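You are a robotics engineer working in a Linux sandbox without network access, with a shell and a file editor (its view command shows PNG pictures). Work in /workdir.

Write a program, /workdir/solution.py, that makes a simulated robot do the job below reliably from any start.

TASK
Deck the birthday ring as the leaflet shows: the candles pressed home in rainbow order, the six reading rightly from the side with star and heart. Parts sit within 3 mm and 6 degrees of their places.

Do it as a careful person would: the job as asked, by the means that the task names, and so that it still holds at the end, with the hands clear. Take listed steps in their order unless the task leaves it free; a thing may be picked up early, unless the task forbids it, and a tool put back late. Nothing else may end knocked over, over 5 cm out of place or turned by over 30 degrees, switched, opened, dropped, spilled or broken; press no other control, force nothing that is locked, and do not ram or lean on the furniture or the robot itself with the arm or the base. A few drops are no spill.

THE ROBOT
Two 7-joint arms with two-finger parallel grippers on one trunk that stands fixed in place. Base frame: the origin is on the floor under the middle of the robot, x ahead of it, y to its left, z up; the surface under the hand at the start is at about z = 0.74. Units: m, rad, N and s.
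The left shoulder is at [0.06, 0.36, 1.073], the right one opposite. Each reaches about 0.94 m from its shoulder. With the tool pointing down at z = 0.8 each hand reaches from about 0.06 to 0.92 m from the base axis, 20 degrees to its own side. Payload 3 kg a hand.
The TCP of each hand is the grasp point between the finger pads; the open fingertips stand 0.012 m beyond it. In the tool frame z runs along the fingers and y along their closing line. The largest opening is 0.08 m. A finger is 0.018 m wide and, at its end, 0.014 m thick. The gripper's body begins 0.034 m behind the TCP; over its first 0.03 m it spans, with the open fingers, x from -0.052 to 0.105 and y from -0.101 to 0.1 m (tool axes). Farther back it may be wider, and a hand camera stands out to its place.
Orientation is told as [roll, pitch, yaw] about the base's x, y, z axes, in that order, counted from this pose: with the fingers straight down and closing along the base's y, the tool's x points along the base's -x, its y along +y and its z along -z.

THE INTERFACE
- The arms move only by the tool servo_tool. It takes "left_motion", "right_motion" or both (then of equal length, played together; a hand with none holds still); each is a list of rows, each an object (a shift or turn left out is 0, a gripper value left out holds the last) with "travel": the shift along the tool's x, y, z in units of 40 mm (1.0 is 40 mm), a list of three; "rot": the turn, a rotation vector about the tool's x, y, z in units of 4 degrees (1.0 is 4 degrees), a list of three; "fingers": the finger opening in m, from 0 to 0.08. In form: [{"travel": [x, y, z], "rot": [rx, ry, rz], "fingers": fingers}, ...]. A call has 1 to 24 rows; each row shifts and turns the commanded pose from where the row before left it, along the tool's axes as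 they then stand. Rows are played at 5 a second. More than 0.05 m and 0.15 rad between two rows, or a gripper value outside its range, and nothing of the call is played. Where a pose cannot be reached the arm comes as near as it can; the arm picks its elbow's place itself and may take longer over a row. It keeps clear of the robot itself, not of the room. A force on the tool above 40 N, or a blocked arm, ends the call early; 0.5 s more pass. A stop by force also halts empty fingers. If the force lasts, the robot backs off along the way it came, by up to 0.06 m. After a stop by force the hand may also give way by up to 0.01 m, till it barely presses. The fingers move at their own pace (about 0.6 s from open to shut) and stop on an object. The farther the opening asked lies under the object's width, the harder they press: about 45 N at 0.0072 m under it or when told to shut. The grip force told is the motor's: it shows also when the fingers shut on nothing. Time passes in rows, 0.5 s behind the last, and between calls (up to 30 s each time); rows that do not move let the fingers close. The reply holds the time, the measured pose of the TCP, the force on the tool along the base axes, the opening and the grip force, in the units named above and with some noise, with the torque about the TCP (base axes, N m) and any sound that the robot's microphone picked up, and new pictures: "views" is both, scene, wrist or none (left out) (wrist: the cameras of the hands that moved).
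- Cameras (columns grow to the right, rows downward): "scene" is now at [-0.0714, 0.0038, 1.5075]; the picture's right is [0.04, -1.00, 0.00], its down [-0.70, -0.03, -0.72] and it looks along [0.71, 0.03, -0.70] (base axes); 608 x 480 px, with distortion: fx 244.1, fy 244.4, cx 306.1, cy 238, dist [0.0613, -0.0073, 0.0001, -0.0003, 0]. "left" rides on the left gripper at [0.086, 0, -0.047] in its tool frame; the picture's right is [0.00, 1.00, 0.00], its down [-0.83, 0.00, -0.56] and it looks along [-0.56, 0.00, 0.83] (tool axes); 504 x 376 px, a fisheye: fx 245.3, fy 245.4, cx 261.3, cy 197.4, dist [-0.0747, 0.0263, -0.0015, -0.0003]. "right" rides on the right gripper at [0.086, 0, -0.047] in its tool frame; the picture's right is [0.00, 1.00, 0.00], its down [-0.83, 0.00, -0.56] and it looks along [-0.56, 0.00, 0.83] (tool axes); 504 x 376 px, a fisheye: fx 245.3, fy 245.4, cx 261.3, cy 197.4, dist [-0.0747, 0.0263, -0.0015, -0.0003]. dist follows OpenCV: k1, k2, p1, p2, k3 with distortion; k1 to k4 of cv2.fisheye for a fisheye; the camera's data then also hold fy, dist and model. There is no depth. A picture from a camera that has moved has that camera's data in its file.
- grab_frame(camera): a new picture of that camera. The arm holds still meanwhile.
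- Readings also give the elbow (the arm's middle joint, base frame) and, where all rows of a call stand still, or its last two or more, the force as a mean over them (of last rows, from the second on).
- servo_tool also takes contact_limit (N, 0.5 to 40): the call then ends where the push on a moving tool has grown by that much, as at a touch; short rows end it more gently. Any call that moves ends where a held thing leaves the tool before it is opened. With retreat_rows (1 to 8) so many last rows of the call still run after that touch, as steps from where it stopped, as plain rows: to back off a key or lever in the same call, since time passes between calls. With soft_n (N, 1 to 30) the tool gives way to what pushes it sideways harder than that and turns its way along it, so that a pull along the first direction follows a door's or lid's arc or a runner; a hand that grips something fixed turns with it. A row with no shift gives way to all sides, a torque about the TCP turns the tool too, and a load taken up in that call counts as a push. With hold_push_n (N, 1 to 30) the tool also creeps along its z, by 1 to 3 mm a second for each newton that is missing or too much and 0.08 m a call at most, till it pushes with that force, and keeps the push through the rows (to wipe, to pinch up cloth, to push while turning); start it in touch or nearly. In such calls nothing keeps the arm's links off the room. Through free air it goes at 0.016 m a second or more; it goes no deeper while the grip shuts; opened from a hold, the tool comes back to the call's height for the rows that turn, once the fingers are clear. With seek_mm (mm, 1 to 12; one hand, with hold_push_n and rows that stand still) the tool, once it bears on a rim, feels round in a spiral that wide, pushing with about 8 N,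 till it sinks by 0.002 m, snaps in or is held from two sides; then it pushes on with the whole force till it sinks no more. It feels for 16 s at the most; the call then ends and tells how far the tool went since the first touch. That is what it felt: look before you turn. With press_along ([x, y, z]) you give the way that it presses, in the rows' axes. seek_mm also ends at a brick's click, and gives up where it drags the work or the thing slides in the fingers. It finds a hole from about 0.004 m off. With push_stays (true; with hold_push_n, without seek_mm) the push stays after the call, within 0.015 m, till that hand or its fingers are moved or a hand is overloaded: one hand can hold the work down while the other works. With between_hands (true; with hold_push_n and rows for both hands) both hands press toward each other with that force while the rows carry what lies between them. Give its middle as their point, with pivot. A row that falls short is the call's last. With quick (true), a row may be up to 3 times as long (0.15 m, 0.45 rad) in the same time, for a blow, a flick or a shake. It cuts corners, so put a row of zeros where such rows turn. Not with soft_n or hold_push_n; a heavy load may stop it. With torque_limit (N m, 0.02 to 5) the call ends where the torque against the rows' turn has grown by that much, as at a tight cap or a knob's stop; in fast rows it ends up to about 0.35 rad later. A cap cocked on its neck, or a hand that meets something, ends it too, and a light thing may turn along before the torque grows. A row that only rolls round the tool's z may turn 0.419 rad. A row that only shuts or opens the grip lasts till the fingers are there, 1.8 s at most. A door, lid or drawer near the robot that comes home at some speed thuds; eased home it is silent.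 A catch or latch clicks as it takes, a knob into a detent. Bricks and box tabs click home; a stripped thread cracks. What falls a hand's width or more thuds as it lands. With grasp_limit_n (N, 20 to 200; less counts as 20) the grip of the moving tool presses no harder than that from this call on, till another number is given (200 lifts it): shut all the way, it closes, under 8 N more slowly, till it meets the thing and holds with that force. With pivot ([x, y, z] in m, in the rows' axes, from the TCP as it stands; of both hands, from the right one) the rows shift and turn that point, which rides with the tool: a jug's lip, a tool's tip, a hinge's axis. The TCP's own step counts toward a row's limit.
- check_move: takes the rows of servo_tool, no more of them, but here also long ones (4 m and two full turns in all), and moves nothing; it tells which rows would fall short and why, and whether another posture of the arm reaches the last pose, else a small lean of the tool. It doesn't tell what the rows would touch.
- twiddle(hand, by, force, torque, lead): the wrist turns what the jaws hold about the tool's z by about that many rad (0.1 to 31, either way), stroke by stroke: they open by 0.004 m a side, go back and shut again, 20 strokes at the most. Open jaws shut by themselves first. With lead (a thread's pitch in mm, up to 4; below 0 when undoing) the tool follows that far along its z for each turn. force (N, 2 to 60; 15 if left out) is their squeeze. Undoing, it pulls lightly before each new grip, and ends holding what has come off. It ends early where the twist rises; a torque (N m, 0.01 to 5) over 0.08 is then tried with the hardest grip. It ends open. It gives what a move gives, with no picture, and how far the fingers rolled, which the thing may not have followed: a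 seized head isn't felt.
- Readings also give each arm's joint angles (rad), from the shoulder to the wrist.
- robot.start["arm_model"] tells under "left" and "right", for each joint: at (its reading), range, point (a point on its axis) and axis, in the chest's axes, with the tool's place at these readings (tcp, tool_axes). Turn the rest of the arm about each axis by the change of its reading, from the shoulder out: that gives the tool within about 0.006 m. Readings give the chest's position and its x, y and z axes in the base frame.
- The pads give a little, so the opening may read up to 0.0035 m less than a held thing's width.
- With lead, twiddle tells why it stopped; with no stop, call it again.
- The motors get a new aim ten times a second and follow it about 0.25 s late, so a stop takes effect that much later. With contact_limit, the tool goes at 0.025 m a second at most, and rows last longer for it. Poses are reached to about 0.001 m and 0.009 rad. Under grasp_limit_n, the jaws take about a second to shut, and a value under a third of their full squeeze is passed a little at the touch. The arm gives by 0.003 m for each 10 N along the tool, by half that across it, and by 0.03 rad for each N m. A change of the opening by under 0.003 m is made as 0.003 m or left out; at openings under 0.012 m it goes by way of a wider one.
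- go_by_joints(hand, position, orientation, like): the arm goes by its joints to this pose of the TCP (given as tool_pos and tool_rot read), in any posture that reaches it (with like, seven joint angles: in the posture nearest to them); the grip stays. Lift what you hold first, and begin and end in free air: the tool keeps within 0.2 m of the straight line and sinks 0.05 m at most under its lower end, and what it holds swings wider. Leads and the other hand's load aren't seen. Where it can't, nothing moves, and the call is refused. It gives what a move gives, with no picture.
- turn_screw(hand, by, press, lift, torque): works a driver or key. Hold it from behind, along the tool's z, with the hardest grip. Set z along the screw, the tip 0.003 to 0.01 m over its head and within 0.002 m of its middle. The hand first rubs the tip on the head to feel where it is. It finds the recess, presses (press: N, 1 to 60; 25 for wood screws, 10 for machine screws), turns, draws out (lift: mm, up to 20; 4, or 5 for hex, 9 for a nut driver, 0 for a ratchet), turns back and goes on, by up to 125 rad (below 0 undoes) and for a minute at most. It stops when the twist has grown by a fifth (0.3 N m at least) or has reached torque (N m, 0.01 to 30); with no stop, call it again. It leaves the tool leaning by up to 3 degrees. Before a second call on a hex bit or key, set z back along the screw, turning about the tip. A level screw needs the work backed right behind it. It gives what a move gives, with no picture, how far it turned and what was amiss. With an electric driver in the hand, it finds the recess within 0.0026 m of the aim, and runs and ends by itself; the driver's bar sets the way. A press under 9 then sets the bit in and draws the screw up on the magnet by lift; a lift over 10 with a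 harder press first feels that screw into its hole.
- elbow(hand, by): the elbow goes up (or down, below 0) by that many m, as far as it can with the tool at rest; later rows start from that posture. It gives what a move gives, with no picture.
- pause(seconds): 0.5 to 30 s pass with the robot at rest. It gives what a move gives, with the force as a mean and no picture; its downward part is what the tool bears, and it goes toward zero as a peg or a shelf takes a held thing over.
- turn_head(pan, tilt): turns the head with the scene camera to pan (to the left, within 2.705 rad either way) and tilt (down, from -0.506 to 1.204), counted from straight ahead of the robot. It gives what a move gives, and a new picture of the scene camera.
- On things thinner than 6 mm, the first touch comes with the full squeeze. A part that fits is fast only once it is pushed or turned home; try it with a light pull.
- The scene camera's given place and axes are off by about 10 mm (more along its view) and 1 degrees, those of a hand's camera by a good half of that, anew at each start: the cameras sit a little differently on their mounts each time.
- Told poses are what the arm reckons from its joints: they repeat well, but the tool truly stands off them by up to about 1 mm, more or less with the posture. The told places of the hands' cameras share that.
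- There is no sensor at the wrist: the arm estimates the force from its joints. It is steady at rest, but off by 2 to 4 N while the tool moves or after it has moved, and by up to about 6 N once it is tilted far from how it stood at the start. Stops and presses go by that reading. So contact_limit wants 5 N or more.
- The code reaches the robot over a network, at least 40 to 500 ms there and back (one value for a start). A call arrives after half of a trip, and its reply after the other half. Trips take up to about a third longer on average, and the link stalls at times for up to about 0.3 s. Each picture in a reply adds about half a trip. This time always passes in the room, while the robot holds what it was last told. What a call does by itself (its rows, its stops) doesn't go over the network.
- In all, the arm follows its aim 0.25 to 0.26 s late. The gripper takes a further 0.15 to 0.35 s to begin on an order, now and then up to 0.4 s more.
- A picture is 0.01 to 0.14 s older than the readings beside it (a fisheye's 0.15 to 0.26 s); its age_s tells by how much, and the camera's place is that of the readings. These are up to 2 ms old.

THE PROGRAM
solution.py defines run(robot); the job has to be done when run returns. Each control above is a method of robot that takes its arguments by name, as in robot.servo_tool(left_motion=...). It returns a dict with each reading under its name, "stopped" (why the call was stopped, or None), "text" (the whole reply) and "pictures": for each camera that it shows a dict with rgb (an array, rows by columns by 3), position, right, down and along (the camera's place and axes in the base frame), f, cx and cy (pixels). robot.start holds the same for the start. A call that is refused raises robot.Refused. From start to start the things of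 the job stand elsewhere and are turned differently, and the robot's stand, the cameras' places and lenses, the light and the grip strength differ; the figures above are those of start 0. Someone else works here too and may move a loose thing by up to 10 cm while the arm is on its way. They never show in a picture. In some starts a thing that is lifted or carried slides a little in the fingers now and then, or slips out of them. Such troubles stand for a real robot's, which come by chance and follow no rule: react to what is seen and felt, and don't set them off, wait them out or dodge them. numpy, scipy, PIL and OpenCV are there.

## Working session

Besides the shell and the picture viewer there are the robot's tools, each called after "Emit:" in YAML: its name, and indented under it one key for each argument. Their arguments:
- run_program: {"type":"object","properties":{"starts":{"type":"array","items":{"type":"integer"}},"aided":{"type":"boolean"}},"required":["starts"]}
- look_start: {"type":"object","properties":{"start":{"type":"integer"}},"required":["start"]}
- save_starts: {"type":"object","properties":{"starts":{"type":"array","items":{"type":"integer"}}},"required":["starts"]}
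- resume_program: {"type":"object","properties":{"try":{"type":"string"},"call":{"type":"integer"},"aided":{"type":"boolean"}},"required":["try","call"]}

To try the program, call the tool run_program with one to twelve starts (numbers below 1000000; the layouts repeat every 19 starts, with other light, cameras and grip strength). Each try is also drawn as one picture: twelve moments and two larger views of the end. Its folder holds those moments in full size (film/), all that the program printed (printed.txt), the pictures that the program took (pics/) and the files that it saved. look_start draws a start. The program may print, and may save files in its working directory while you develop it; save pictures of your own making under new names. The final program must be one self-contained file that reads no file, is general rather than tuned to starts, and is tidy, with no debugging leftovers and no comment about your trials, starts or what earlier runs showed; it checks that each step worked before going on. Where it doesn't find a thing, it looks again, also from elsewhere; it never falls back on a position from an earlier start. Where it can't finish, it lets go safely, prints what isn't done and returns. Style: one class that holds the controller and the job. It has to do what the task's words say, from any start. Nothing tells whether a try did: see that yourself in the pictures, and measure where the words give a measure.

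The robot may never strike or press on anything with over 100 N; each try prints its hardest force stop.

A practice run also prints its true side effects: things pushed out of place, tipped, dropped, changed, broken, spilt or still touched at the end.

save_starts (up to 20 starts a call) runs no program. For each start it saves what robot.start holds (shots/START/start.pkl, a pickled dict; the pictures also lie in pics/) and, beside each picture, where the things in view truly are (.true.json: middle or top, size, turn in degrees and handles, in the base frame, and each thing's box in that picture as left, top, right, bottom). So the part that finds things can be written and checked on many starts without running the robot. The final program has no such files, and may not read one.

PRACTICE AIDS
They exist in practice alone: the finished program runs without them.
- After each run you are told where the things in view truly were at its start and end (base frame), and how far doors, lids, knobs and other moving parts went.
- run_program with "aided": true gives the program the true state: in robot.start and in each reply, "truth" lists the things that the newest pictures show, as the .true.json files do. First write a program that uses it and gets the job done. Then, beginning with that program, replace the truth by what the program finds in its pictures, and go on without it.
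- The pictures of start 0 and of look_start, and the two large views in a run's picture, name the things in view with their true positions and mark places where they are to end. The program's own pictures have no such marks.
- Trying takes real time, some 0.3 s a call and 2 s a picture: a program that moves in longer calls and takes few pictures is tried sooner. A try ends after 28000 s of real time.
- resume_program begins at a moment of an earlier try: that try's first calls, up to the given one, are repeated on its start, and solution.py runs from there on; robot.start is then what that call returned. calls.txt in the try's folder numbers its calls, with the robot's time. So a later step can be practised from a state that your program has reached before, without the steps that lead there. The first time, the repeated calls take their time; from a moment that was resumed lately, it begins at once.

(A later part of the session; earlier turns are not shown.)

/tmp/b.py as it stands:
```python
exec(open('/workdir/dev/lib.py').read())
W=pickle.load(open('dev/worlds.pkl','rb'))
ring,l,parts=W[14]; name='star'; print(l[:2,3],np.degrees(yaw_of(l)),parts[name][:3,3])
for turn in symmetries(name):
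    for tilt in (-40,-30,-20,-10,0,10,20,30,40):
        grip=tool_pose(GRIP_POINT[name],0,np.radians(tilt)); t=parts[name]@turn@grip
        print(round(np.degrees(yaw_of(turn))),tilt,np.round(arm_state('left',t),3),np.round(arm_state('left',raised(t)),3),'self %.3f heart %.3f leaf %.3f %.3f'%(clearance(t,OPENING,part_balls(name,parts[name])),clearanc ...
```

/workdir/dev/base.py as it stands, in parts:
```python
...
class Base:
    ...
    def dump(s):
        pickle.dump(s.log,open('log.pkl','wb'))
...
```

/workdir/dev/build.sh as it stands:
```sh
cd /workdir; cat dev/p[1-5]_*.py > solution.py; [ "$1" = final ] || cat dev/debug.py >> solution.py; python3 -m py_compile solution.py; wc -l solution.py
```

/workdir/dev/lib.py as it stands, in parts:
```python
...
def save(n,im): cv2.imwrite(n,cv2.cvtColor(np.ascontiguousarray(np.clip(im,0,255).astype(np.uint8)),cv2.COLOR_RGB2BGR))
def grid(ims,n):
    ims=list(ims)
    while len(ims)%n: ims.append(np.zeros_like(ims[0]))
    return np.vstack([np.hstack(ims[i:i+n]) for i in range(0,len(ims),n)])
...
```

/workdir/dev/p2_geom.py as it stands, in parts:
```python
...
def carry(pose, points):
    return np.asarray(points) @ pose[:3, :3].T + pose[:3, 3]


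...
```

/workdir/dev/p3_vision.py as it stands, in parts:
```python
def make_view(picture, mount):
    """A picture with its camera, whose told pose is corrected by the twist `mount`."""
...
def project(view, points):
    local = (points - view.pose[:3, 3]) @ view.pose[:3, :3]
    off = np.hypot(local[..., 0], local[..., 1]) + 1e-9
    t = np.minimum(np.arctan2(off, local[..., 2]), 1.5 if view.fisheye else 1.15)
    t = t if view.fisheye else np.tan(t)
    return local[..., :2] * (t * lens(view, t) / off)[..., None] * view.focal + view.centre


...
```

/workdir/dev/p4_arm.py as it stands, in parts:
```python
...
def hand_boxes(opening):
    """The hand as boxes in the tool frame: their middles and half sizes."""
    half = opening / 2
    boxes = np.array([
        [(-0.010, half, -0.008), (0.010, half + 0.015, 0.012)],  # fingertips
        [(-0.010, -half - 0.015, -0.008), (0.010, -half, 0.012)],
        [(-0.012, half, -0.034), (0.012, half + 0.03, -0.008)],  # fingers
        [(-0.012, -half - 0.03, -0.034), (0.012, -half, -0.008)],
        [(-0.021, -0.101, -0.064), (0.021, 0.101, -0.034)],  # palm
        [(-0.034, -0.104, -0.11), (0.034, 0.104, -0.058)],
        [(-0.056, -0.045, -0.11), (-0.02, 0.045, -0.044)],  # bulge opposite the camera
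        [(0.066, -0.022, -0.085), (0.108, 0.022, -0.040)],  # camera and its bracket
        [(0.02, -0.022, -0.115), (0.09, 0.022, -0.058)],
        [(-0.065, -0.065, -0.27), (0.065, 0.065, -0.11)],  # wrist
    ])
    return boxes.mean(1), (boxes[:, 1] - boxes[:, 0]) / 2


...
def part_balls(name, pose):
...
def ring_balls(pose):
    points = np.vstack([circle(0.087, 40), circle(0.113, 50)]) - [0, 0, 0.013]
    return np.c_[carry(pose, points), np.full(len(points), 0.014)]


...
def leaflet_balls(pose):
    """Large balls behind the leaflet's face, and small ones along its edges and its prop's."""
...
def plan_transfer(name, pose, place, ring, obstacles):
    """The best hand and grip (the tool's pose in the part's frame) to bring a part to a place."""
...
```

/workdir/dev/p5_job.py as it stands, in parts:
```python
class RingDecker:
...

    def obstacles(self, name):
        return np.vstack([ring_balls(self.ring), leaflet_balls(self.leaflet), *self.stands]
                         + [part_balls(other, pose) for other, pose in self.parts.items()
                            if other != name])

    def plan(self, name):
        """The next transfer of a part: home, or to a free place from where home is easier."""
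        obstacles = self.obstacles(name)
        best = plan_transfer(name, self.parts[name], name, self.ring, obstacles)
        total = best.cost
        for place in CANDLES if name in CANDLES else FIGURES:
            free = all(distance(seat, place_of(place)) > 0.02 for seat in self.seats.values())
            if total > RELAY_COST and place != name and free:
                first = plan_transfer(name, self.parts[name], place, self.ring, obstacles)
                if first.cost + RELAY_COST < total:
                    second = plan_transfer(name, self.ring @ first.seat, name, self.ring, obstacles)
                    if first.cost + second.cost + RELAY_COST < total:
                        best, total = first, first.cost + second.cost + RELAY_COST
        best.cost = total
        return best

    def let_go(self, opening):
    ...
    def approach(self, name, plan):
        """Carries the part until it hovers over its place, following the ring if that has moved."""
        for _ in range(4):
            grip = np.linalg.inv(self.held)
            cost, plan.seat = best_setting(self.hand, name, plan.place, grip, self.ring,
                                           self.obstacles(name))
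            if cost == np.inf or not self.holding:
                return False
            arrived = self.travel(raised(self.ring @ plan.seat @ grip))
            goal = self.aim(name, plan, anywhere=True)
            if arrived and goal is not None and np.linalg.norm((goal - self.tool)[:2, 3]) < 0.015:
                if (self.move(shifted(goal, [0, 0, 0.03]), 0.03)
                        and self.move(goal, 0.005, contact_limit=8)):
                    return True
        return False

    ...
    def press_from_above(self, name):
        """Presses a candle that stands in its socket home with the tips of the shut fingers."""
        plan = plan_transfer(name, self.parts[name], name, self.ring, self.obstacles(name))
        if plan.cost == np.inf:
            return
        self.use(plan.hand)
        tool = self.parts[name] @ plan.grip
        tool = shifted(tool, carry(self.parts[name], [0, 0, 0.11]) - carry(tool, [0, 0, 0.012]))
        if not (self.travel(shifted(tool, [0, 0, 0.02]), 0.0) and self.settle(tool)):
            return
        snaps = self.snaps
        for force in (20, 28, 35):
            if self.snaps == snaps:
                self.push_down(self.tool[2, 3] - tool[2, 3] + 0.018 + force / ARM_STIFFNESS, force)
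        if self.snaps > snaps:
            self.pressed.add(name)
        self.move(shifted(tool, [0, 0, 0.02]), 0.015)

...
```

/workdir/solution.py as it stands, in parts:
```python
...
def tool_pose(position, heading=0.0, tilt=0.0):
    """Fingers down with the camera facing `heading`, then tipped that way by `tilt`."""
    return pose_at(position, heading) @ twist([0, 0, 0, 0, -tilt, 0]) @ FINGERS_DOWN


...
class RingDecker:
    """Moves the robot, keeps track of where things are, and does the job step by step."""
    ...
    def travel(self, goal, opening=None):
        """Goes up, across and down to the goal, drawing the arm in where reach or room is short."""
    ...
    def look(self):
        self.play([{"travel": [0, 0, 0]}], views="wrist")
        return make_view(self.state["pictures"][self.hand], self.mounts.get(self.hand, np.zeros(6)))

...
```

```bash
cd /workdir && cat dev/p[1-5]_*.py > solution.py; cat >> solution.py <<'E'

def run(robot):
    import pickle
    d=RingDecker(robot); log=[]
    d.hand='right'; d.travel(tool_pose([0.45,-0.15,1.08]))
    d.hand='left'; d.travel(tool_pose([0.45,0.09,1.19],-np.pi/2,1.0))
    for hd,tl in ((0,0),(0.5,0),(np.pi/2,0),(0.8,0.7)):
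        d.hand='right'; d.travel(tool_pose([0.45,-0.15,1.08],hd,tl)); T=d.tool
        d.hand='left'; d.look(); log.append((T,d.state['pictures']['left']))
    pickle.dump(log,open('log.pkl','wb'))
E
```

```text
(no output)
```

Emit:
run_program:
  starts: [2]
  aided: true

```text
start 2: the program ran to its end; ended at 18 s after 10 calls; force stops 0; side effects: none; picture: runs/014_start2/film.png
truly, at the start (base frame, m): birthday ring middle [0.56, 0.1, 0.753], turned -98.0 degrees; number six middle [0.641, 0.389, 0.801], turned -26.0 degrees; wooden star middle [0.62, 0.344, 0.785], turned -26.0 degrees; wooden heart middle [0.663, 0.434, 0.783], turned -26.0 degrees; birthday candle middle [0.609, -0.171, 0.797], turned -72.0 degrees; birthday candle middle [0.567, -0.237, 0.797], turned -72.0 degrees; birthday candle middle [0.536, -0.142, 0.797], turned -72.0 degrees; birthday candle middle [0.624, -0.219, 0.797], turned -72.0 degrees; birthday candle middle [0.552, -0.19, 0.797], turned -72.0 degrees; birthday candle middle [0.593, -0.124, 0.797], turned -72.0 degrees; candle block middle [0.58, -0.18, 0.754], turned -72.0 degrees; figure holder middle [0.641, 0.389, 0.753], turned -116.0 degrees; leaflet middle [0.891, 0.125, 0.873], turned -85.0 degrees
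truly, at the end (base frame, m): birthday ring middle [0.56, 0.1, 0.753], turned -98.0 degrees; number six middle [0.641, 0.389, 0.801], turned -26.0 degrees; wooden star middle [0.62, 0.344, 0.785], turned -26.0 degrees; wooden heart middle [0.663, 0.434, 0.783], turned -26.0 degrees; birthday candle middle [0.609, -0.171, 0.797], turned -72.0 degrees; birthday candle middle [0.567, -0.237, 0.797], turned -72.0 degrees; birthday candle middle [0.536, -0.142, 0.797], turned -72.0 degrees; birthday candle middle [0.624, -0.219, 0.797], turned -72.0 degrees; birthday candle middle [0.552, -0.19, 0.797], turned -72.0 degrees; birthday candle middle [0.593, -0.124, 0.797], turned -72.0 degrees; candle block middle [0.58, -0.18, 0.754], turned -72.0 degrees
```

```bash
cd /workdir && cat > /tmp/c.py <<'E'
exec(open('/workdir/dev/lib.py').read())
mount=pickle.load(open('runs/010_start2/log.pkl','rb'))[10]['mount']; ims=[]
for T,p in pickle.load(open('runs/014_start2/log.pkl','rb'))[:3]:
    v=make_view(p,mount); im=cv2.resize(v.rgb,None,fx=2,fy=2,interpolation=cv2.INTER_CUBIC).clip(0,255).astype(np.uint8)
    for k,(m,h) in enumerate(zip(*hand_boxes(0.08))):
        if k not in (4,5,6): continue
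        C=np.array([[a,b,c] for a in(-1,1) for b in(-1,1) for c in(-1,1)])
        for i in range(8):
            for j in range(i):
                if np.abs(C[i]-C[j]).sum()==2:
                    u=project(v,carry(T,m+np.linspace(C[i],C[j],12)*h))*2+.5
                    cv2.polylines(im,[u.round().astype(np.int32)],False,[(255,0,0),(0,200,0),(0,0,255)][k-4],1)
    c=(project(v,carry(T,[0,0,-0.06]))*2).astype(int); x0=np.clip(c[0]-250,0,508); y0=np.clip(c[1]-220,0,752-440)
    ims.append(im[y0:y0+440,x0:x0+500][::-1,::-1])
save('v/a.png',grid(ims,3))
E
python3 /tmp/c.py
```

```text
(no output)
```

View /workdir/v/a.png

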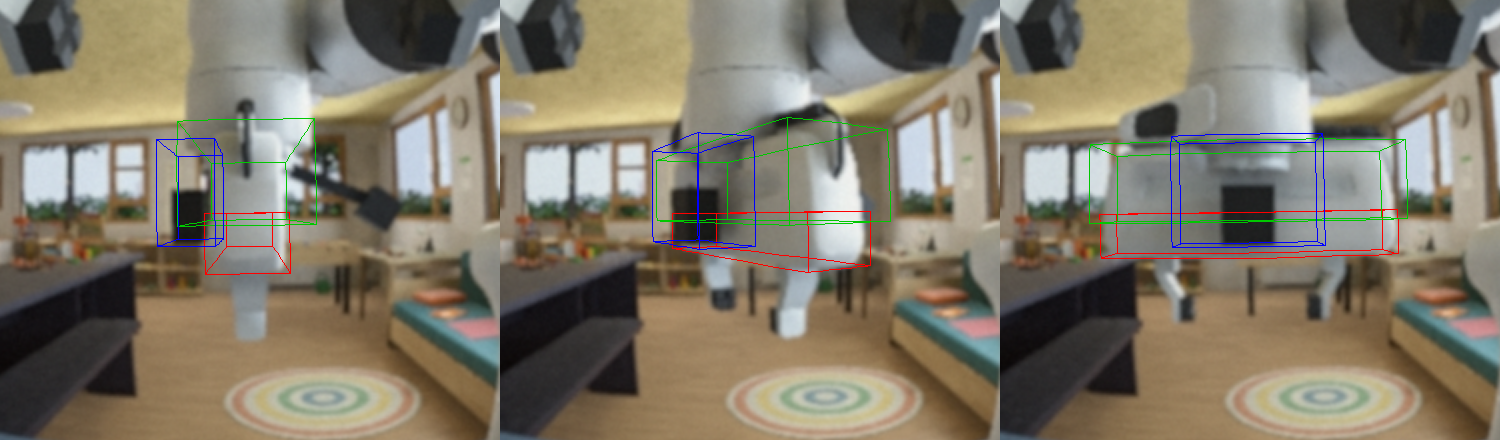

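```bash
cd /workdir && python3 - <<'E'
s=open('dev/p4_arm.py').read()
a=s.index('        [(-0.021, -0.101, -0.064)'); b=s.index('        [(0.066, -0.022')
s=s[:a]+'''        [(-0.021, -0.092, -0.12), (0.021, 0.092, -0.034)],  # palm
        [(-0.014, -0.103, -0.12), (0.014, 0.103, -0.034)],
        [(-0.032, -0.06, -0.12), (0.032, 0.06, -0.062)],
        [(-0.054, -0.02, -0.11), (-0.02, 0.02, -0.042)],  # box opposite the camera
'''+s[b:]
open('dev/p4_arm.py','w').write(s)
E
sh dev/build.sh; python3 dev/plantest.py; python3 /tmp/b.py | sed -n 6,10p
```

```text
1265 solution.py
0 six l gre r yel l15 ora l20 blu r red l20(c3.0 s0.672) pur r10 hea l sta l 1.0
1 six l10 gre>red r(c3.4 s0.654) gre l5 yel l10 blu l15 ora r5 pur r25(c2.7 s0.700) red r hea l5 sta l 2.1
2 six l10 gre r yel l blu r ora l5 pur l red l hea l sta l 0.7
3 six r10 gre r yel r blu r ora r pur r red r hea l sta l 0.5
4 six>heart l10(c4.2 s0.586) six r-5 gre r yel r10 ora r20 blu r red r20 pur r hea l sta l 0.8
5 six l-10 gre r yel l blu l ora r pur l5 red r hea l sta l5 0.7
6 six r10 gre r yel r blu r ora r pur r red r hea r sta r 0.6
7 six l20 gre r10 yel r15 blu r ora r pur r5 red r5 hea l sta l10 0.8
8 six l10 gre r yel r5 ora r20 blu r red r25(c2.8 s0.699) pur r5 sta l20 hea l5 0.9
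9 six l10 gre r yel l blu r ora l pur r red l hea l sta l 0.6
10 six l10 gre r-5 yel r blu r ora r pur r red r hea l sta l 0.5
11 six l-10 gre r yel l blu l5 ora r pur l red r hea l-5 sta l 0.5
12 six r-10 gre r yel r blu r ora r pur r red r hea l sta l 0.7
13 six l10 gre r yel l10 blu r ora r5 pur r red r hea l sta l 0.8
14 six l-10 gre r yel r blu r ora r pur r red r10 star NONE hea l 0.7
15 six l5 gre r yel r blu r ora r5 pur r red r5 hea l sta l 0.8
16 six l5 gre r yel r10 ora r20 blu r red r25 pur r5 hea l sta l 0.7
17 six l10 gre r yel r blu r ora r pur r red r hea l sta l 0.7
18 six l-10 gre r yel r blu r ora r pur r5 red r5 hea l sta l 0.6
0 0 [0.69 1.5 ] [0.69 1.5 ] self 0.014 heart 0.022 leaf -0.007 0.050
0 10 [0.66 1.55] [0.66 1.53] self 0.014 heart 0.020 leaf -0.003 0.050
0 20 [0.64 1.63] [0.64 1.57] self 0.014 heart 0.017 leaf -0.002 0.050
0 30 [0.62 1.73] [0.61 1.64] self 0.014 heart 0.015 leaf -0.000 0.050
0 40 [0.61 1.86] [0.6  1.72] self 0.014 heart 0.013 leaf 0.002 0.050
```

```bash
cd /workdir && python3 - <<'E'
def sub(f,a,b):
    s=open(f).read(); assert s.count(a)==1,(f,a,s.count(a)); open(f,'w').write(s.replace(a,b))
f='dev/p5_job.py'
sub(f,'''    def obstacles(self, name):
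        return np.vstack([ring_balls(self.ring), leaflet_balls(self.leaflet), *self.stands]
                         + [part_balls(other, pose) for other, pose in self.parts.items()
                            if other != name])

    def plan(self, name):
        """The next transfer of a part: home, or to a free place from where home is easier."""
        obstacles = self.obstacles(name)
''','''    def obstacles(self, name, squeeze):
        """All but that part, as balls; the margin kept from the leaflet is less by `squeeze`."""
        others = [part_balls(other, pose) for other, pose in self.parts.items() if other != name]
        return np.vstack([ring_balls(self.ring), leaflet_balls(self.leaflet) - [0, 0, 0, squeeze],
                          *self.stands, *others])

    def plan(self, name, squeeze=0.0):
        """The next transfer of a part: home, or to a free place from where home is easier."""
        obstacles = self.obstacles(name, squeeze)
''')
sub(f,'''        best.cost = total
        return best
''','''        if total == np.inf and squeeze < 0.01:
            return self.plan(name, squeeze + 0.004)
        best.cost, best.squeeze = total, squeeze
        return best
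''')
sub(f,'''                                           self.obstacles(name))''','''                                           self.obstacles(name, plan.squeeze + 0.002))''')
sub(f,'''        plan = plan_transfer(name, self.parts[name], name, self.ring, self.obstacles(name))
''','''        plan = self.plan(name)
''')
E
sh dev/build.sh; python3 dev/plantest.py | grep -E "^14 "
```

```text
1268 solution.py
14 six l-10 gre r yel r blu r ora r pur r red r10 sta l25(c2.9 s0.551) hea l 0.7
```

Emit:
run_program:
  starts: [14,1]
  aided: true

```text
start 14: the program ran to its end; ended at 656 s after 349 calls; force stops 0; side effects: none; picture: runs/015_start14/film.png
truly, at the start (base frame, m): birthday ring middle [0.648, 0.018, 0.753], turned 159.0 degrees; number six middle [0.797, 0.318, 0.801], turned 35.0 degrees; wooden star middle [0.826, 0.277, 0.785], turned 35.0 degrees; wooden heart middle [0.769, 0.359, 0.783], turned 35.0 degrees; birthday candle middle [0.733, -0.266, 0.797], turned -96.0 degrees; birthday candle middle [0.668, -0.31, 0.797], turned -96.0 degrees; birthday candle middle [0.678, -0.21, 0.797], turned -96.0 degrees; birthday candle middle [0.728, -0.316, 0.797], turned -96.0 degrees; birthday candle middle [0.673, -0.26, 0.797], turned -96.0 degrees; birthday candle middle [0.738, -0.216, 0.797], turned -96.0 degrees; candle block middle [0.703, -0.263, 0.754], turned -96.0 degrees; card game middle [0.44, 0.9, 0.749], turned 4.0 degrees; raisin box middle [0.58, 0.92, 0.749], turned -10.0 degrees
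truly, at the end (base frame, m): birthday ring middle [0.647, 0.018, 0.753], turned 158.0 degrees; number six middle [0.61, -0.075, 0.801], turned 160.0 degrees; wooden star middle [0.714, 0.093, 0.785], turned -21.0 degrees; wooden heart middle [0.651, 0.118, 0.783], turned -22.0 degrees; birthday candle middle [0.746, 0.032, 0.798], turned -73.0 degrees; birthday candle middle [0.732, -0.035, 0.798], turned 1.0 degrees; birthday candle middle [0.678, -0.077, 0.798], turned -72.0 degrees; birthday candle middle [0.559, -0.029, 0.798], turned -133.0 degrees; birthday candle middle [0.55, 0.039, 0.798], turned -87.0 degrees; birthday candle middle [0.586, 0.097, 0.798], turned -117.0 degrees
! lower  t186
! lower  t280
! lower  t282
! transfer six t285
The ring is decked.
cpu 18 s

start 1: the program ran to its end; ended at 332 s after 174 calls; force stops 1, the hardest at 40 N; side effects: figure six is still touched; picture: runs/015_start1/film.png
truly, at the start (base frame, m): birthday ring middle [0.739, 0.126, 0.753], turned -13.0 degrees; number six middle [0.737, 0.388, 0.801], turned -21.0 degrees; wooden star middle [0.719, 0.341, 0.785], turned -21.0 degrees; wooden heart middle [0.755, 0.434, 0.783], turned -21.0 degrees; birthday candle middle [0.727, -0.171, 0.797], turned -124.0 degrees; birthday candle middle [0.649, -0.178, 0.797], turned -124.0 degrees; birthday candle middle [0.705, -0.095, 0.797], turned -124.0 degrees; birthday candle middle [0.699, -0.212, 0.797], turned -124.0 degrees; birthday candle middle [0.677, -0.137, 0.797], turned -124.0 degrees; birthday candle middle [0.755, -0.129, 0.797], turned -124.0 degrees; candle block middle [0.702, -0.154, 0.754], turned -124.0 degrees; figure holder middle [0.737, 0.388, 0.753],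 turned -111.0 degrees
truly, at the end (base frame, m): birthday ring middle [0.737, 0.118, 0.753], turned -12.0 degrees; number six middle [0.38, 0.529, 1.035], turned 18.0 degrees; wooden star middle [0.724, 0.341, 0.785], turned -21.0 degrees; wooden heart middle [0.757, 0.435, 0.783], turned -18.0 degrees; birthday candle middle [0.727, -0.171, 0.797], turned -124.0 degrees; birthday candle middle [0.649, -0.178, 0.797], turned -124.0 degrees; birthday candle middle [0.705, -0.095, 0.797], turned -124.0 degrees; birthday candle middle [0.699, -0.212, 0.797], turned -124.0 degrees; birthday candle middle [0.677, -0.137, 0.797], turned -124.0 degrees; birthday candle middle [0.755, -0.129, 0.797], turned -124.0 degrees
! transfer six t148
Stopped: can't find the six.
Not at its place: six, green, yellow, blue, orange, purple, red, heart, star.
cpu 37 s
```

```bash
cd /workdir && python3 dev/summ.py '015*'; sed -n '/^TRANSFER six/,/^transfer six/p' runs/015_start1/trace.txt | grep -v "fit ring" | cut -c1-150 | sed -n '8,52p'
```

```text
015_start1 ?six six:l10!
015_start14 six:l24BDROP! gre:r1* yel:r1* blu:r1* ora:r1* pur:r1* red:r1* sta:l1 hea:l2
  ~11 l <724.7 391.4 824.4 y159.9 l10.1> F[1.3, -2.0, 1.0] w0.0320 t74 {'contact_limit': 8}  
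  ~3 l <724.6 391.3 824.4 y159.8 l10.0> F[0.8, -2.8, 1.2] w0.0074 t76   
  ~1 l <724.6 391.3 824.4 y159.8 l10.0> F[1.0, -2.6, 1.4] w0.0074 t77 pic13  
    fit six <736.5 388.0 751.7 y-19.2 l1.0> met 0.76
    fit six <736.7 388.1 751.5 y-19.0 l1.2> met 0.78
  ~3 l <724.3 391.7 845.2 y159.9 l10.0> F[1.8, -0.6, -0.3] w0.0078 t78   
  ~8 l <725.0 391.5 960.2 y159.8 l10.0> F[0.4, -0.6, -0.5] w0.0078 t80   
  ~1 l <724.9 391.5 960.0 y159.9 l10.1> F[0.0, -0.1, -0.5] w0.0078 t81 pic14  
    fit six <737.4 388.2 887.4 y-19.1 l1.2> met 0.76
    fit six <737.0 388.3 888.5 y-19.2 l1.1> met 0.77
  held <0.1 0.7 73.8 y179.1 l9.8> moved 0.000482
 pick six -> True
 APPROACH six plan(left six 0.4)
  ~5 l <748.0 225.8 959.7 y165.8 l10.0> F[1.9, -0.8, 1.5] w0.0078 t83   
  ~1 l <748.0 225.9 959.6 y165.8 l9.8> F[1.1, -1.3, 2.0] w0.0078 t84 pic15  
    fit six <760.1 222.2 886.9 y-13.5 l0.1> met 0.78
    fit six <759.7 222.3 888.2 y-13.5 l0.2> met 0.82
  held <-0.1 0.6 73.8 y179.1 l9.7> moved 0.0002781
  aim six -> <748.6 225.9 843.1 y166.1 l9.7>
  ~3 l <748.5 225.7 872.6 y166.2 l9.7> F[2.4, -0.8, 0.5] w0.0078 t85   
  ~6 l <748.5 225.6 844.0 y166.3 l9.7> F[0.7, -0.7, 0.9] w0.0078 t87 {'contact_limit': 8}  
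 approach six -> True
 LOWER 
  ~1 l <748.5 225.5 844.4 y166.2 l9.7> F[1.0, -0.6, 1.2] w0.0078 t88 pic16  
    fit six <760.4 222.3 771.7 y-13.0 l0.1> met 0.76
  held <0.0 0.9 73.7 y179.0 l9.8> moved 0.0003811
  aim six -> <748.8 225.7 843.3 y166.0 l9.8>
  ~1 l <748.7 226.3 843.1 y166.2 l9.5> F[1.7, -0.4, 1.3] w0.0078 t89   
  ~1 l <749.4 225.2 842.9 y165.7 l10.2> F[2.7, -1.5, 0.5] w0.0078 t90   
  ~1 l <748.5 226.3 843.9 y165.8 l9.7> F[2.5, -0.9, -0.3] w0.0078 t90   
  ~1 l <748.6 225.1 843.7 y166.2 l9.7> F[1.7, -0.5, -0.3] w0.0078 t91   
  ~10 l <748.7 225.4 839.8 y166.2 l9.7> F[0.6, -0.6, 0.5] w0.0078 t93 {'contact_limit': 8} stopped in row 5 (left hand): the force on the tool changed
  ~1 l <748.5 226.4 842.7 y166.2 l9.7> F[1.3, -1.9, -0.4] w0.0078 t94   
  ~1 l <748.5 226.3 842.8 y166.2 l9.7> F[1.1, -1.8, -0.5] w0.0078 t94 pic17  
    fit six <760.2 222.8 770.1 y-13.0 l0.1> met 0.76
  held <0.1 0.6 73.7 y179.0 l9.8> moved 0.0003507
  aim six -> <748.7 225.9 843.4 y166.0 l9.8>
  ~1 l <748.7 225.2 844.1 y165.7 l9.7> F[1.9, -0.1, -1.0] w0.0078 t95   
  ~1 l <748.6 226.2 842.7 y166.2 l9.5> F[2.5, -0.4, 0.2] w0.0078 t96   
  ~1 l <749.5 225.3 843.8 y165.7 l10.1> F[1.8, -0.7, -1.3] w0.0078 t97   
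  ~1 l <748.7 226.3 843.7 y165.7 l9.7> F[1.4, -2.2, -0.4] w0.0078 t98   
  ~10 l <747.8 226.2 838.3 y165.7 l9.7> F[1.0, 0.4, 1.4] w0.0078 t99 {'contact_limit': 8} stopped in row 5 (left hand): the force on the tool changed 
  ~1 l <749.1 225.3 843.9 y166.2 l9.7> F[0.9, -0.6, -2.6] w0.0078 t100   
  ~1 l <749.1 225.4 843.8 y166.2 l9.7> F[0.9, -0.7, -2.4] w0.0078 t101 pic18  
    fit six <760.9 222.3 771.2 y-13.0 l0.1> met 0.75
```

```bash
cd /workdir && ls && ls dev runs && wc -l dev/*.py && cat dev/p1_const.py dev/p2_geom.py
```

```text
__pycache__
dev
pics
runs
shots
solution.py
start0
v
dev:
bak1
base.py
build.sh
cam.py
colours.py
debug.py
layouts.py
lib.py
p1_const.py
p2_geom.py
p3_vision.py
p4_arm.py
p5_job.py
plantest.py
ringfit.py
show.py
summ.py
worlds.pkl

runs:
002_start2
003_start2
004_start2
005_start2
006_start10
006_start11
006_start12
006_start15
006_start17
006_start18
006_start21
006_start22
006_start3
006_start5
006_start6
006_start9
007_start5
008_start0
008_start1
008_start2
008_start3
008_start4
008_start5
008_start6
008_start7
008_start8
008_start9
009_start0
009_start7
010_start2
011_start2
012_start11
012_start5
013_start0
013_start1
013_start14
013_start4
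013_start7
013_start8
014_start2
015_start1
015_start14
   41 dev/base.py
   38 dev/cam.py
   45 dev/colours.py
   55 dev/debug.py
   24 dev/layouts.py
   34 dev/lib.py
   60 dev/p1_const.py
  154 dev/p2_geom.py
  320 dev/p3_vision.py
  188 dev/p4_arm.py
  491 dev/p5_job.py
   23 dev/plantest.py
   68 dev/ringfit.py
    9 dev/show.py
   22 dev/summ.py
 1572 total
"""Decks the birthday ring: six, candles, heart and star, in the leaflet's order.

Poses are 4 x 4 matrices in the base frame, lengths are in metres. A part's frame lies at
the middle of its foot, with z up along it and x across a figure's face. The ring's frame
lies at the middle of its top, with y toward the six.
"""
from types import SimpleNamespace

import cv2
import numpy as np
from scipy.ndimage import gaussian_filter1d
from scipy.spatial.transform import Rotation

HANDS = ("left", "right")
CANDLES = ("red", "orange", "yellow", "green", "blue", "purple")
FIGURES = ("six", "star", "heart")
STEPS = (("six",), ("green", "yellow"), ("blue", "orange"), ("purple", "red"), ("heart", "star"))
# Each part's place, as its angle round the ring in degrees.
PLACES = {"six": 90, "green": 50, "yellow": 130, "blue": 10, "orange": 170,
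          "purple": 330, "red": 210, "heart": 290, "star": 250}

TABLE = 0.74
RING_TOP = TABLE + 0.026
FOOT = TABLE + 0.010  # height of a part's foot, in the ring as in its stand
RING_OUTER, RING_INNER, RING_PLACES, BRASS = 0.126, 0.074, 0.100, 0.0168
WORK_AREA = np.array([(0.2, -0.65), (1.1, 0.65)])
SLOT = (0.0105, 0.0043)  # half length and half width
LEAFLET = (0.21, 0.14, 0.265)  # half width, backward lean and height of the standing sheet
LEAFLET_PROP = 0.193  # how far behind its lower edge the prop stands

# Chroma (red against blue, green against both) of each material, in light and in shade.
CHROMA = {
    "red": [(0.43, -0.26), (0.52, -0.28)], "orange": [(0.44, -0.02), (0.53, -0.07)],
    "yellow": [(0.31, 0.17), (0.42, 0.14)], "green": [(0.0, 0.30), (0.07, 0.28)],
    "blue": [(-0.41, -0.07), (-0.30, -0.06)], "purple": [(-0.16, -0.20), (-0.04, -0.17)],
    "six": [(-0.33, 0.14), (-0.21, 0.15)], "heart": [(0.11, -0.16), (0.20, -0.19)],
    "wood": [(0.19, 0.02), (0.27, 0.02)], "cloth": [(-0.08, 0.02), (-0.15, -0.01)],
    "grey": [(0.01, 0.0)],
}
CHROMA_BINS = 128

SHOULDERS = {"left": np.array([0.06, 0.36, 1.073]), "right": np.array([0.06, -0.36, 1.073])}
SIDE = {"left": 1, "right": -1}
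FLANGE, WRIST_OFFSET = 0.207, 0.088  # from the TCP back to the last joint, and on to the wrist
STRETCH = 0.712  # farthest use of the wrist from the shoulder
SPIN_MIDDLE, SPIN_RANGE = -0.785, 2.6  # usable travel of the last joint
ARM_STIFFNESS = 1800  # N/m
FINGERS_DOWN = np.diag([-1.0, 1.0, -1.0, 1.0])
TRAVEL_HEIGHT = 0.96  # of the TCP, so that a held part clears the standing ones
ABOVE_PARTS = TABLE + 0.124
OPENING = 0.032
RELAY_COST = 3.0  # of passing a part from hand to hand by way of a free place in the ring
HOVER = 0.021  # of a part over its seat, from where it is lowered with care
# Where a part is gripped: on solid wood or wax, since the pads can catch in an opening.
GRIP_POINT = {**dict.fromkeys(CANDLES, (0, 0, 0.072)), "six": (-0.0115, 0, 0.073),
              "star": (0, 0, 0.056), "heart": (0, 0, 0.055)}
# How far from its foot a lying figure is gripped by its edges.
WAIST = {"six": 0.045, "star": 0.052, "heart": 0.051}


def pose_at(position=(0, 0, 0), yaw=0.0):
    pose = np.eye(4)
    pose[:2, :2] = [[np.cos(yaw), -np.sin(yaw)], [np.sin(yaw), np.cos(yaw)]]
    pose[:3, 3] = position
    return pose


def twist(x):
    """The pose of a shift x[:3] and a rotation vector x[3:6]."""
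    pose = pose_at(x[:3])
    pose[:3, :3] = cv2.Rodrigues(np.array(x[3:6], float))[0]
    return pose


def shifted(pose, by):
    return pose_at(by) @ pose


def carry(pose, points):
    return np.asarray(points) @ pose[:3, :3].T + pose[:3, 3]


def yaw_of(pose):
    return np.arctan2(pose[1, 0], pose[0, 0])


def lean_of(pose):
    return np.arccos(np.clip(pose[2, 2], -1, 1))


def turn_between(a, b):
    """The rotation vector from pose a to pose b, in a's axes."""
    return Rotation.from_matrix(a[:3, :3].T @ b[:3, :3]).as_rotvec()


def distance(a, b):
    return np.linalg.norm(a[:3, 3] - b[:3, 3])


def circle(radius, count, start=0.0, end=2 * np.pi, closed=False):
    angles = np.linspace(start, end, count, endpoint=closed)
    return radius * np.c_[np.cos(angles), np.sin(angles), np.zeros(count)]


def place_of(name):
    """A part's pose in the ring's frame when it is home."""
    angle = np.radians(PLACES[name])
    return pose_at([RING_PLACES * np.cos(angle), RING_PLACES * np.sin(angle), FOOT - RING_TOP])


def symmetries(name):
    """The turns about its own axis that leave a part looking the same."""
    count = 24 if name in CANDLES else 1 if name == "six" else 2
    return [pose_at(yaw=2 * np.pi * i / count) for i in range(count)]


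def agrees(name, pose, due, within=0.003):
    """Whether a part is that near to where it is due, and turned from it by under 6 degrees."""
    turn = min((turn_between(due @ same, pose) for same in symmetries(name)), key=np.linalg.norm)
    turn = turn[:2] if name in CANDLES else turn
    middle = pose_at([0, 0, 0.04])
    return distance(pose @ middle, due @ middle) < within and np.linalg.norm(turn) < np.radians(6)


def lies(pose):
    return lean_of(pose) > 0.8


def standing_postures(name):
    count = 24 // len(symmetries(name))
    return [pose_at([0, 0, FOOT], np.radians(15 * i)) for i in range(count)]


def lying_postures(name, level=TABLE):
    if name in CANDLES:
        sides = [twist([0, 0, level + 0.0075, 0, np.pi / 2, 0])]
    else:
        sides = [twist([0, 0, level + 0.004, side * np.pi / 2, 0, 0])
                 for side in ((1, -1) if name == "six" else (1,))]
    return [pose_at(yaw=np.radians(15 * i)) @ side for side in sides for i in range(24)]


def shape_of(name, pose):
    return (FREE_SHAPES if lies(pose) else SEATED_SHAPES)[name]


def candle_shape(seated):
    """What shows of a candle, as convex pieces; its profile is given as height and radius in mm."""
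    foot = [(16.2, 7.5)] if seated else [(0, 4.5), (0.4, 6), (1.5, 7.1), (3, 7.5)]
    pieces = [foot + [(35, 7.5)], [(35, 7.5), (60, 7.5)],
              [(60, 7.5), (84, 7.5), (89, 6.6), (92, 4.6), (95, 1.3)]]
    return [np.vstack([circle(radius, 24) + [0, 0, height] for height, radius in piece]) / 1000
            for piece in pieces]


def figure_shape(name):
    """The painted part of a figure, as convex pieces; its outline is given in mm."""
    def arc(x, z, radius, start, end, count):
        return circle(radius, count, np.radians(start), np.radians(end), True)[:, :2] + [x, z]

    outlines = [[(-10, 18), (10, 18), (10, 30), (-10, 30)]]
    if name == "six":
        outlines += [np.vstack([arc(0, 45, 25, a, a + 30, 4), arc(0, 45, 11, a, a + 30, 2)])
                     for a in range(0, 360, 30)]
        spine = [(-18, 45), (-17.5, 56), (-14.3, 68), (-8.3, 79), (0.3, 88.2), (12, 95)]
        dots = [arc(x, z, 7, 0, 342, 20) for x, z in spine]
        outlines += [np.vstack(pair) for pair in zip(dots, dots[1:])]
    elif name == "heart":
        half = np.vstack([arc(12, 51.3, 15, -40, 143, 16), [(0, 27), (10, 27)]])
        outlines += [half, half * [-1, 1]]
    else:
        tips, notches = arc(0, 44, 27, 90, 378, 5), arc(0, 44, 14, 54, 414, 6)
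        outlines += [[tips[i], notches[i], (0, 44), notches[i + 1]] for i in range(5)]
    return [np.array([(x, y, z) for y in (-4, 4) for x, z in outline]) / 1000
            for outline in outlines]


def ring_edges():
    """Points on the edges of the ring's top, the way off the wood at each, and which are rims."""
    out = circle(1, 120)
    points, ways = [out * RING_OUTER, out * RING_INNER], [out, -out]
    for name in PLACES:
        middle = place_of(name)[:3, 3] * [1, 1, 0]
        if name in CANDLES:
            points.append(middle + circle(BRASS, 28) + [0, 0, 0.0006])
            ways.append(-circle(1, 28))
        else:
            for side in (-1, 1):
                points.append([middle + [t * SLOT[0], side * SLOT[1], 0]
                               for t in np.linspace(-0.7, 0.7, 6)])
                ways.append([(0, -side, 0)] * 6)
    points = np.vstack(points)
    return points, np.vstack(ways), np.arange(len(points)) < 2 * len(out)


def chroma_tables():
    """For each material, how likely it is at each quantised chroma."""
    axis = np.linspace(-0.8, 0.8, CHROMA_BINS)
    x, y = np.meshgrid(axis, axis, indexing="ij")
    weights = {name: sum(np.exp(-((x - a) ** 2 + (y - b) ** 2) / (2 * 0.06 ** 2)) for a, b in tones)
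               for name, tones in CHROMA.items()}
    total = sum(weights.values()) + 1e-4
    tables = {name: (w / total).astype(np.float32).ravel() for name, w in weights.items()}
    tables["star"] = tables["yellow"]
    tables["painted"] = sum(tables[name] for name in PLACES if name != "star")
    return tables


FREE_SHAPES = {name: candle_shape(False) if name in CANDLES else figure_shape(name) for name in PLACES}
SEATED_SHAPES = {**FREE_SHAPES, **{name: candle_shape(True) for name in CANDLES}}
RING_POINTS, RING_WAYS, RING_RIMS = ring_edges()
LIKELIHOOD = chroma_tables()
```

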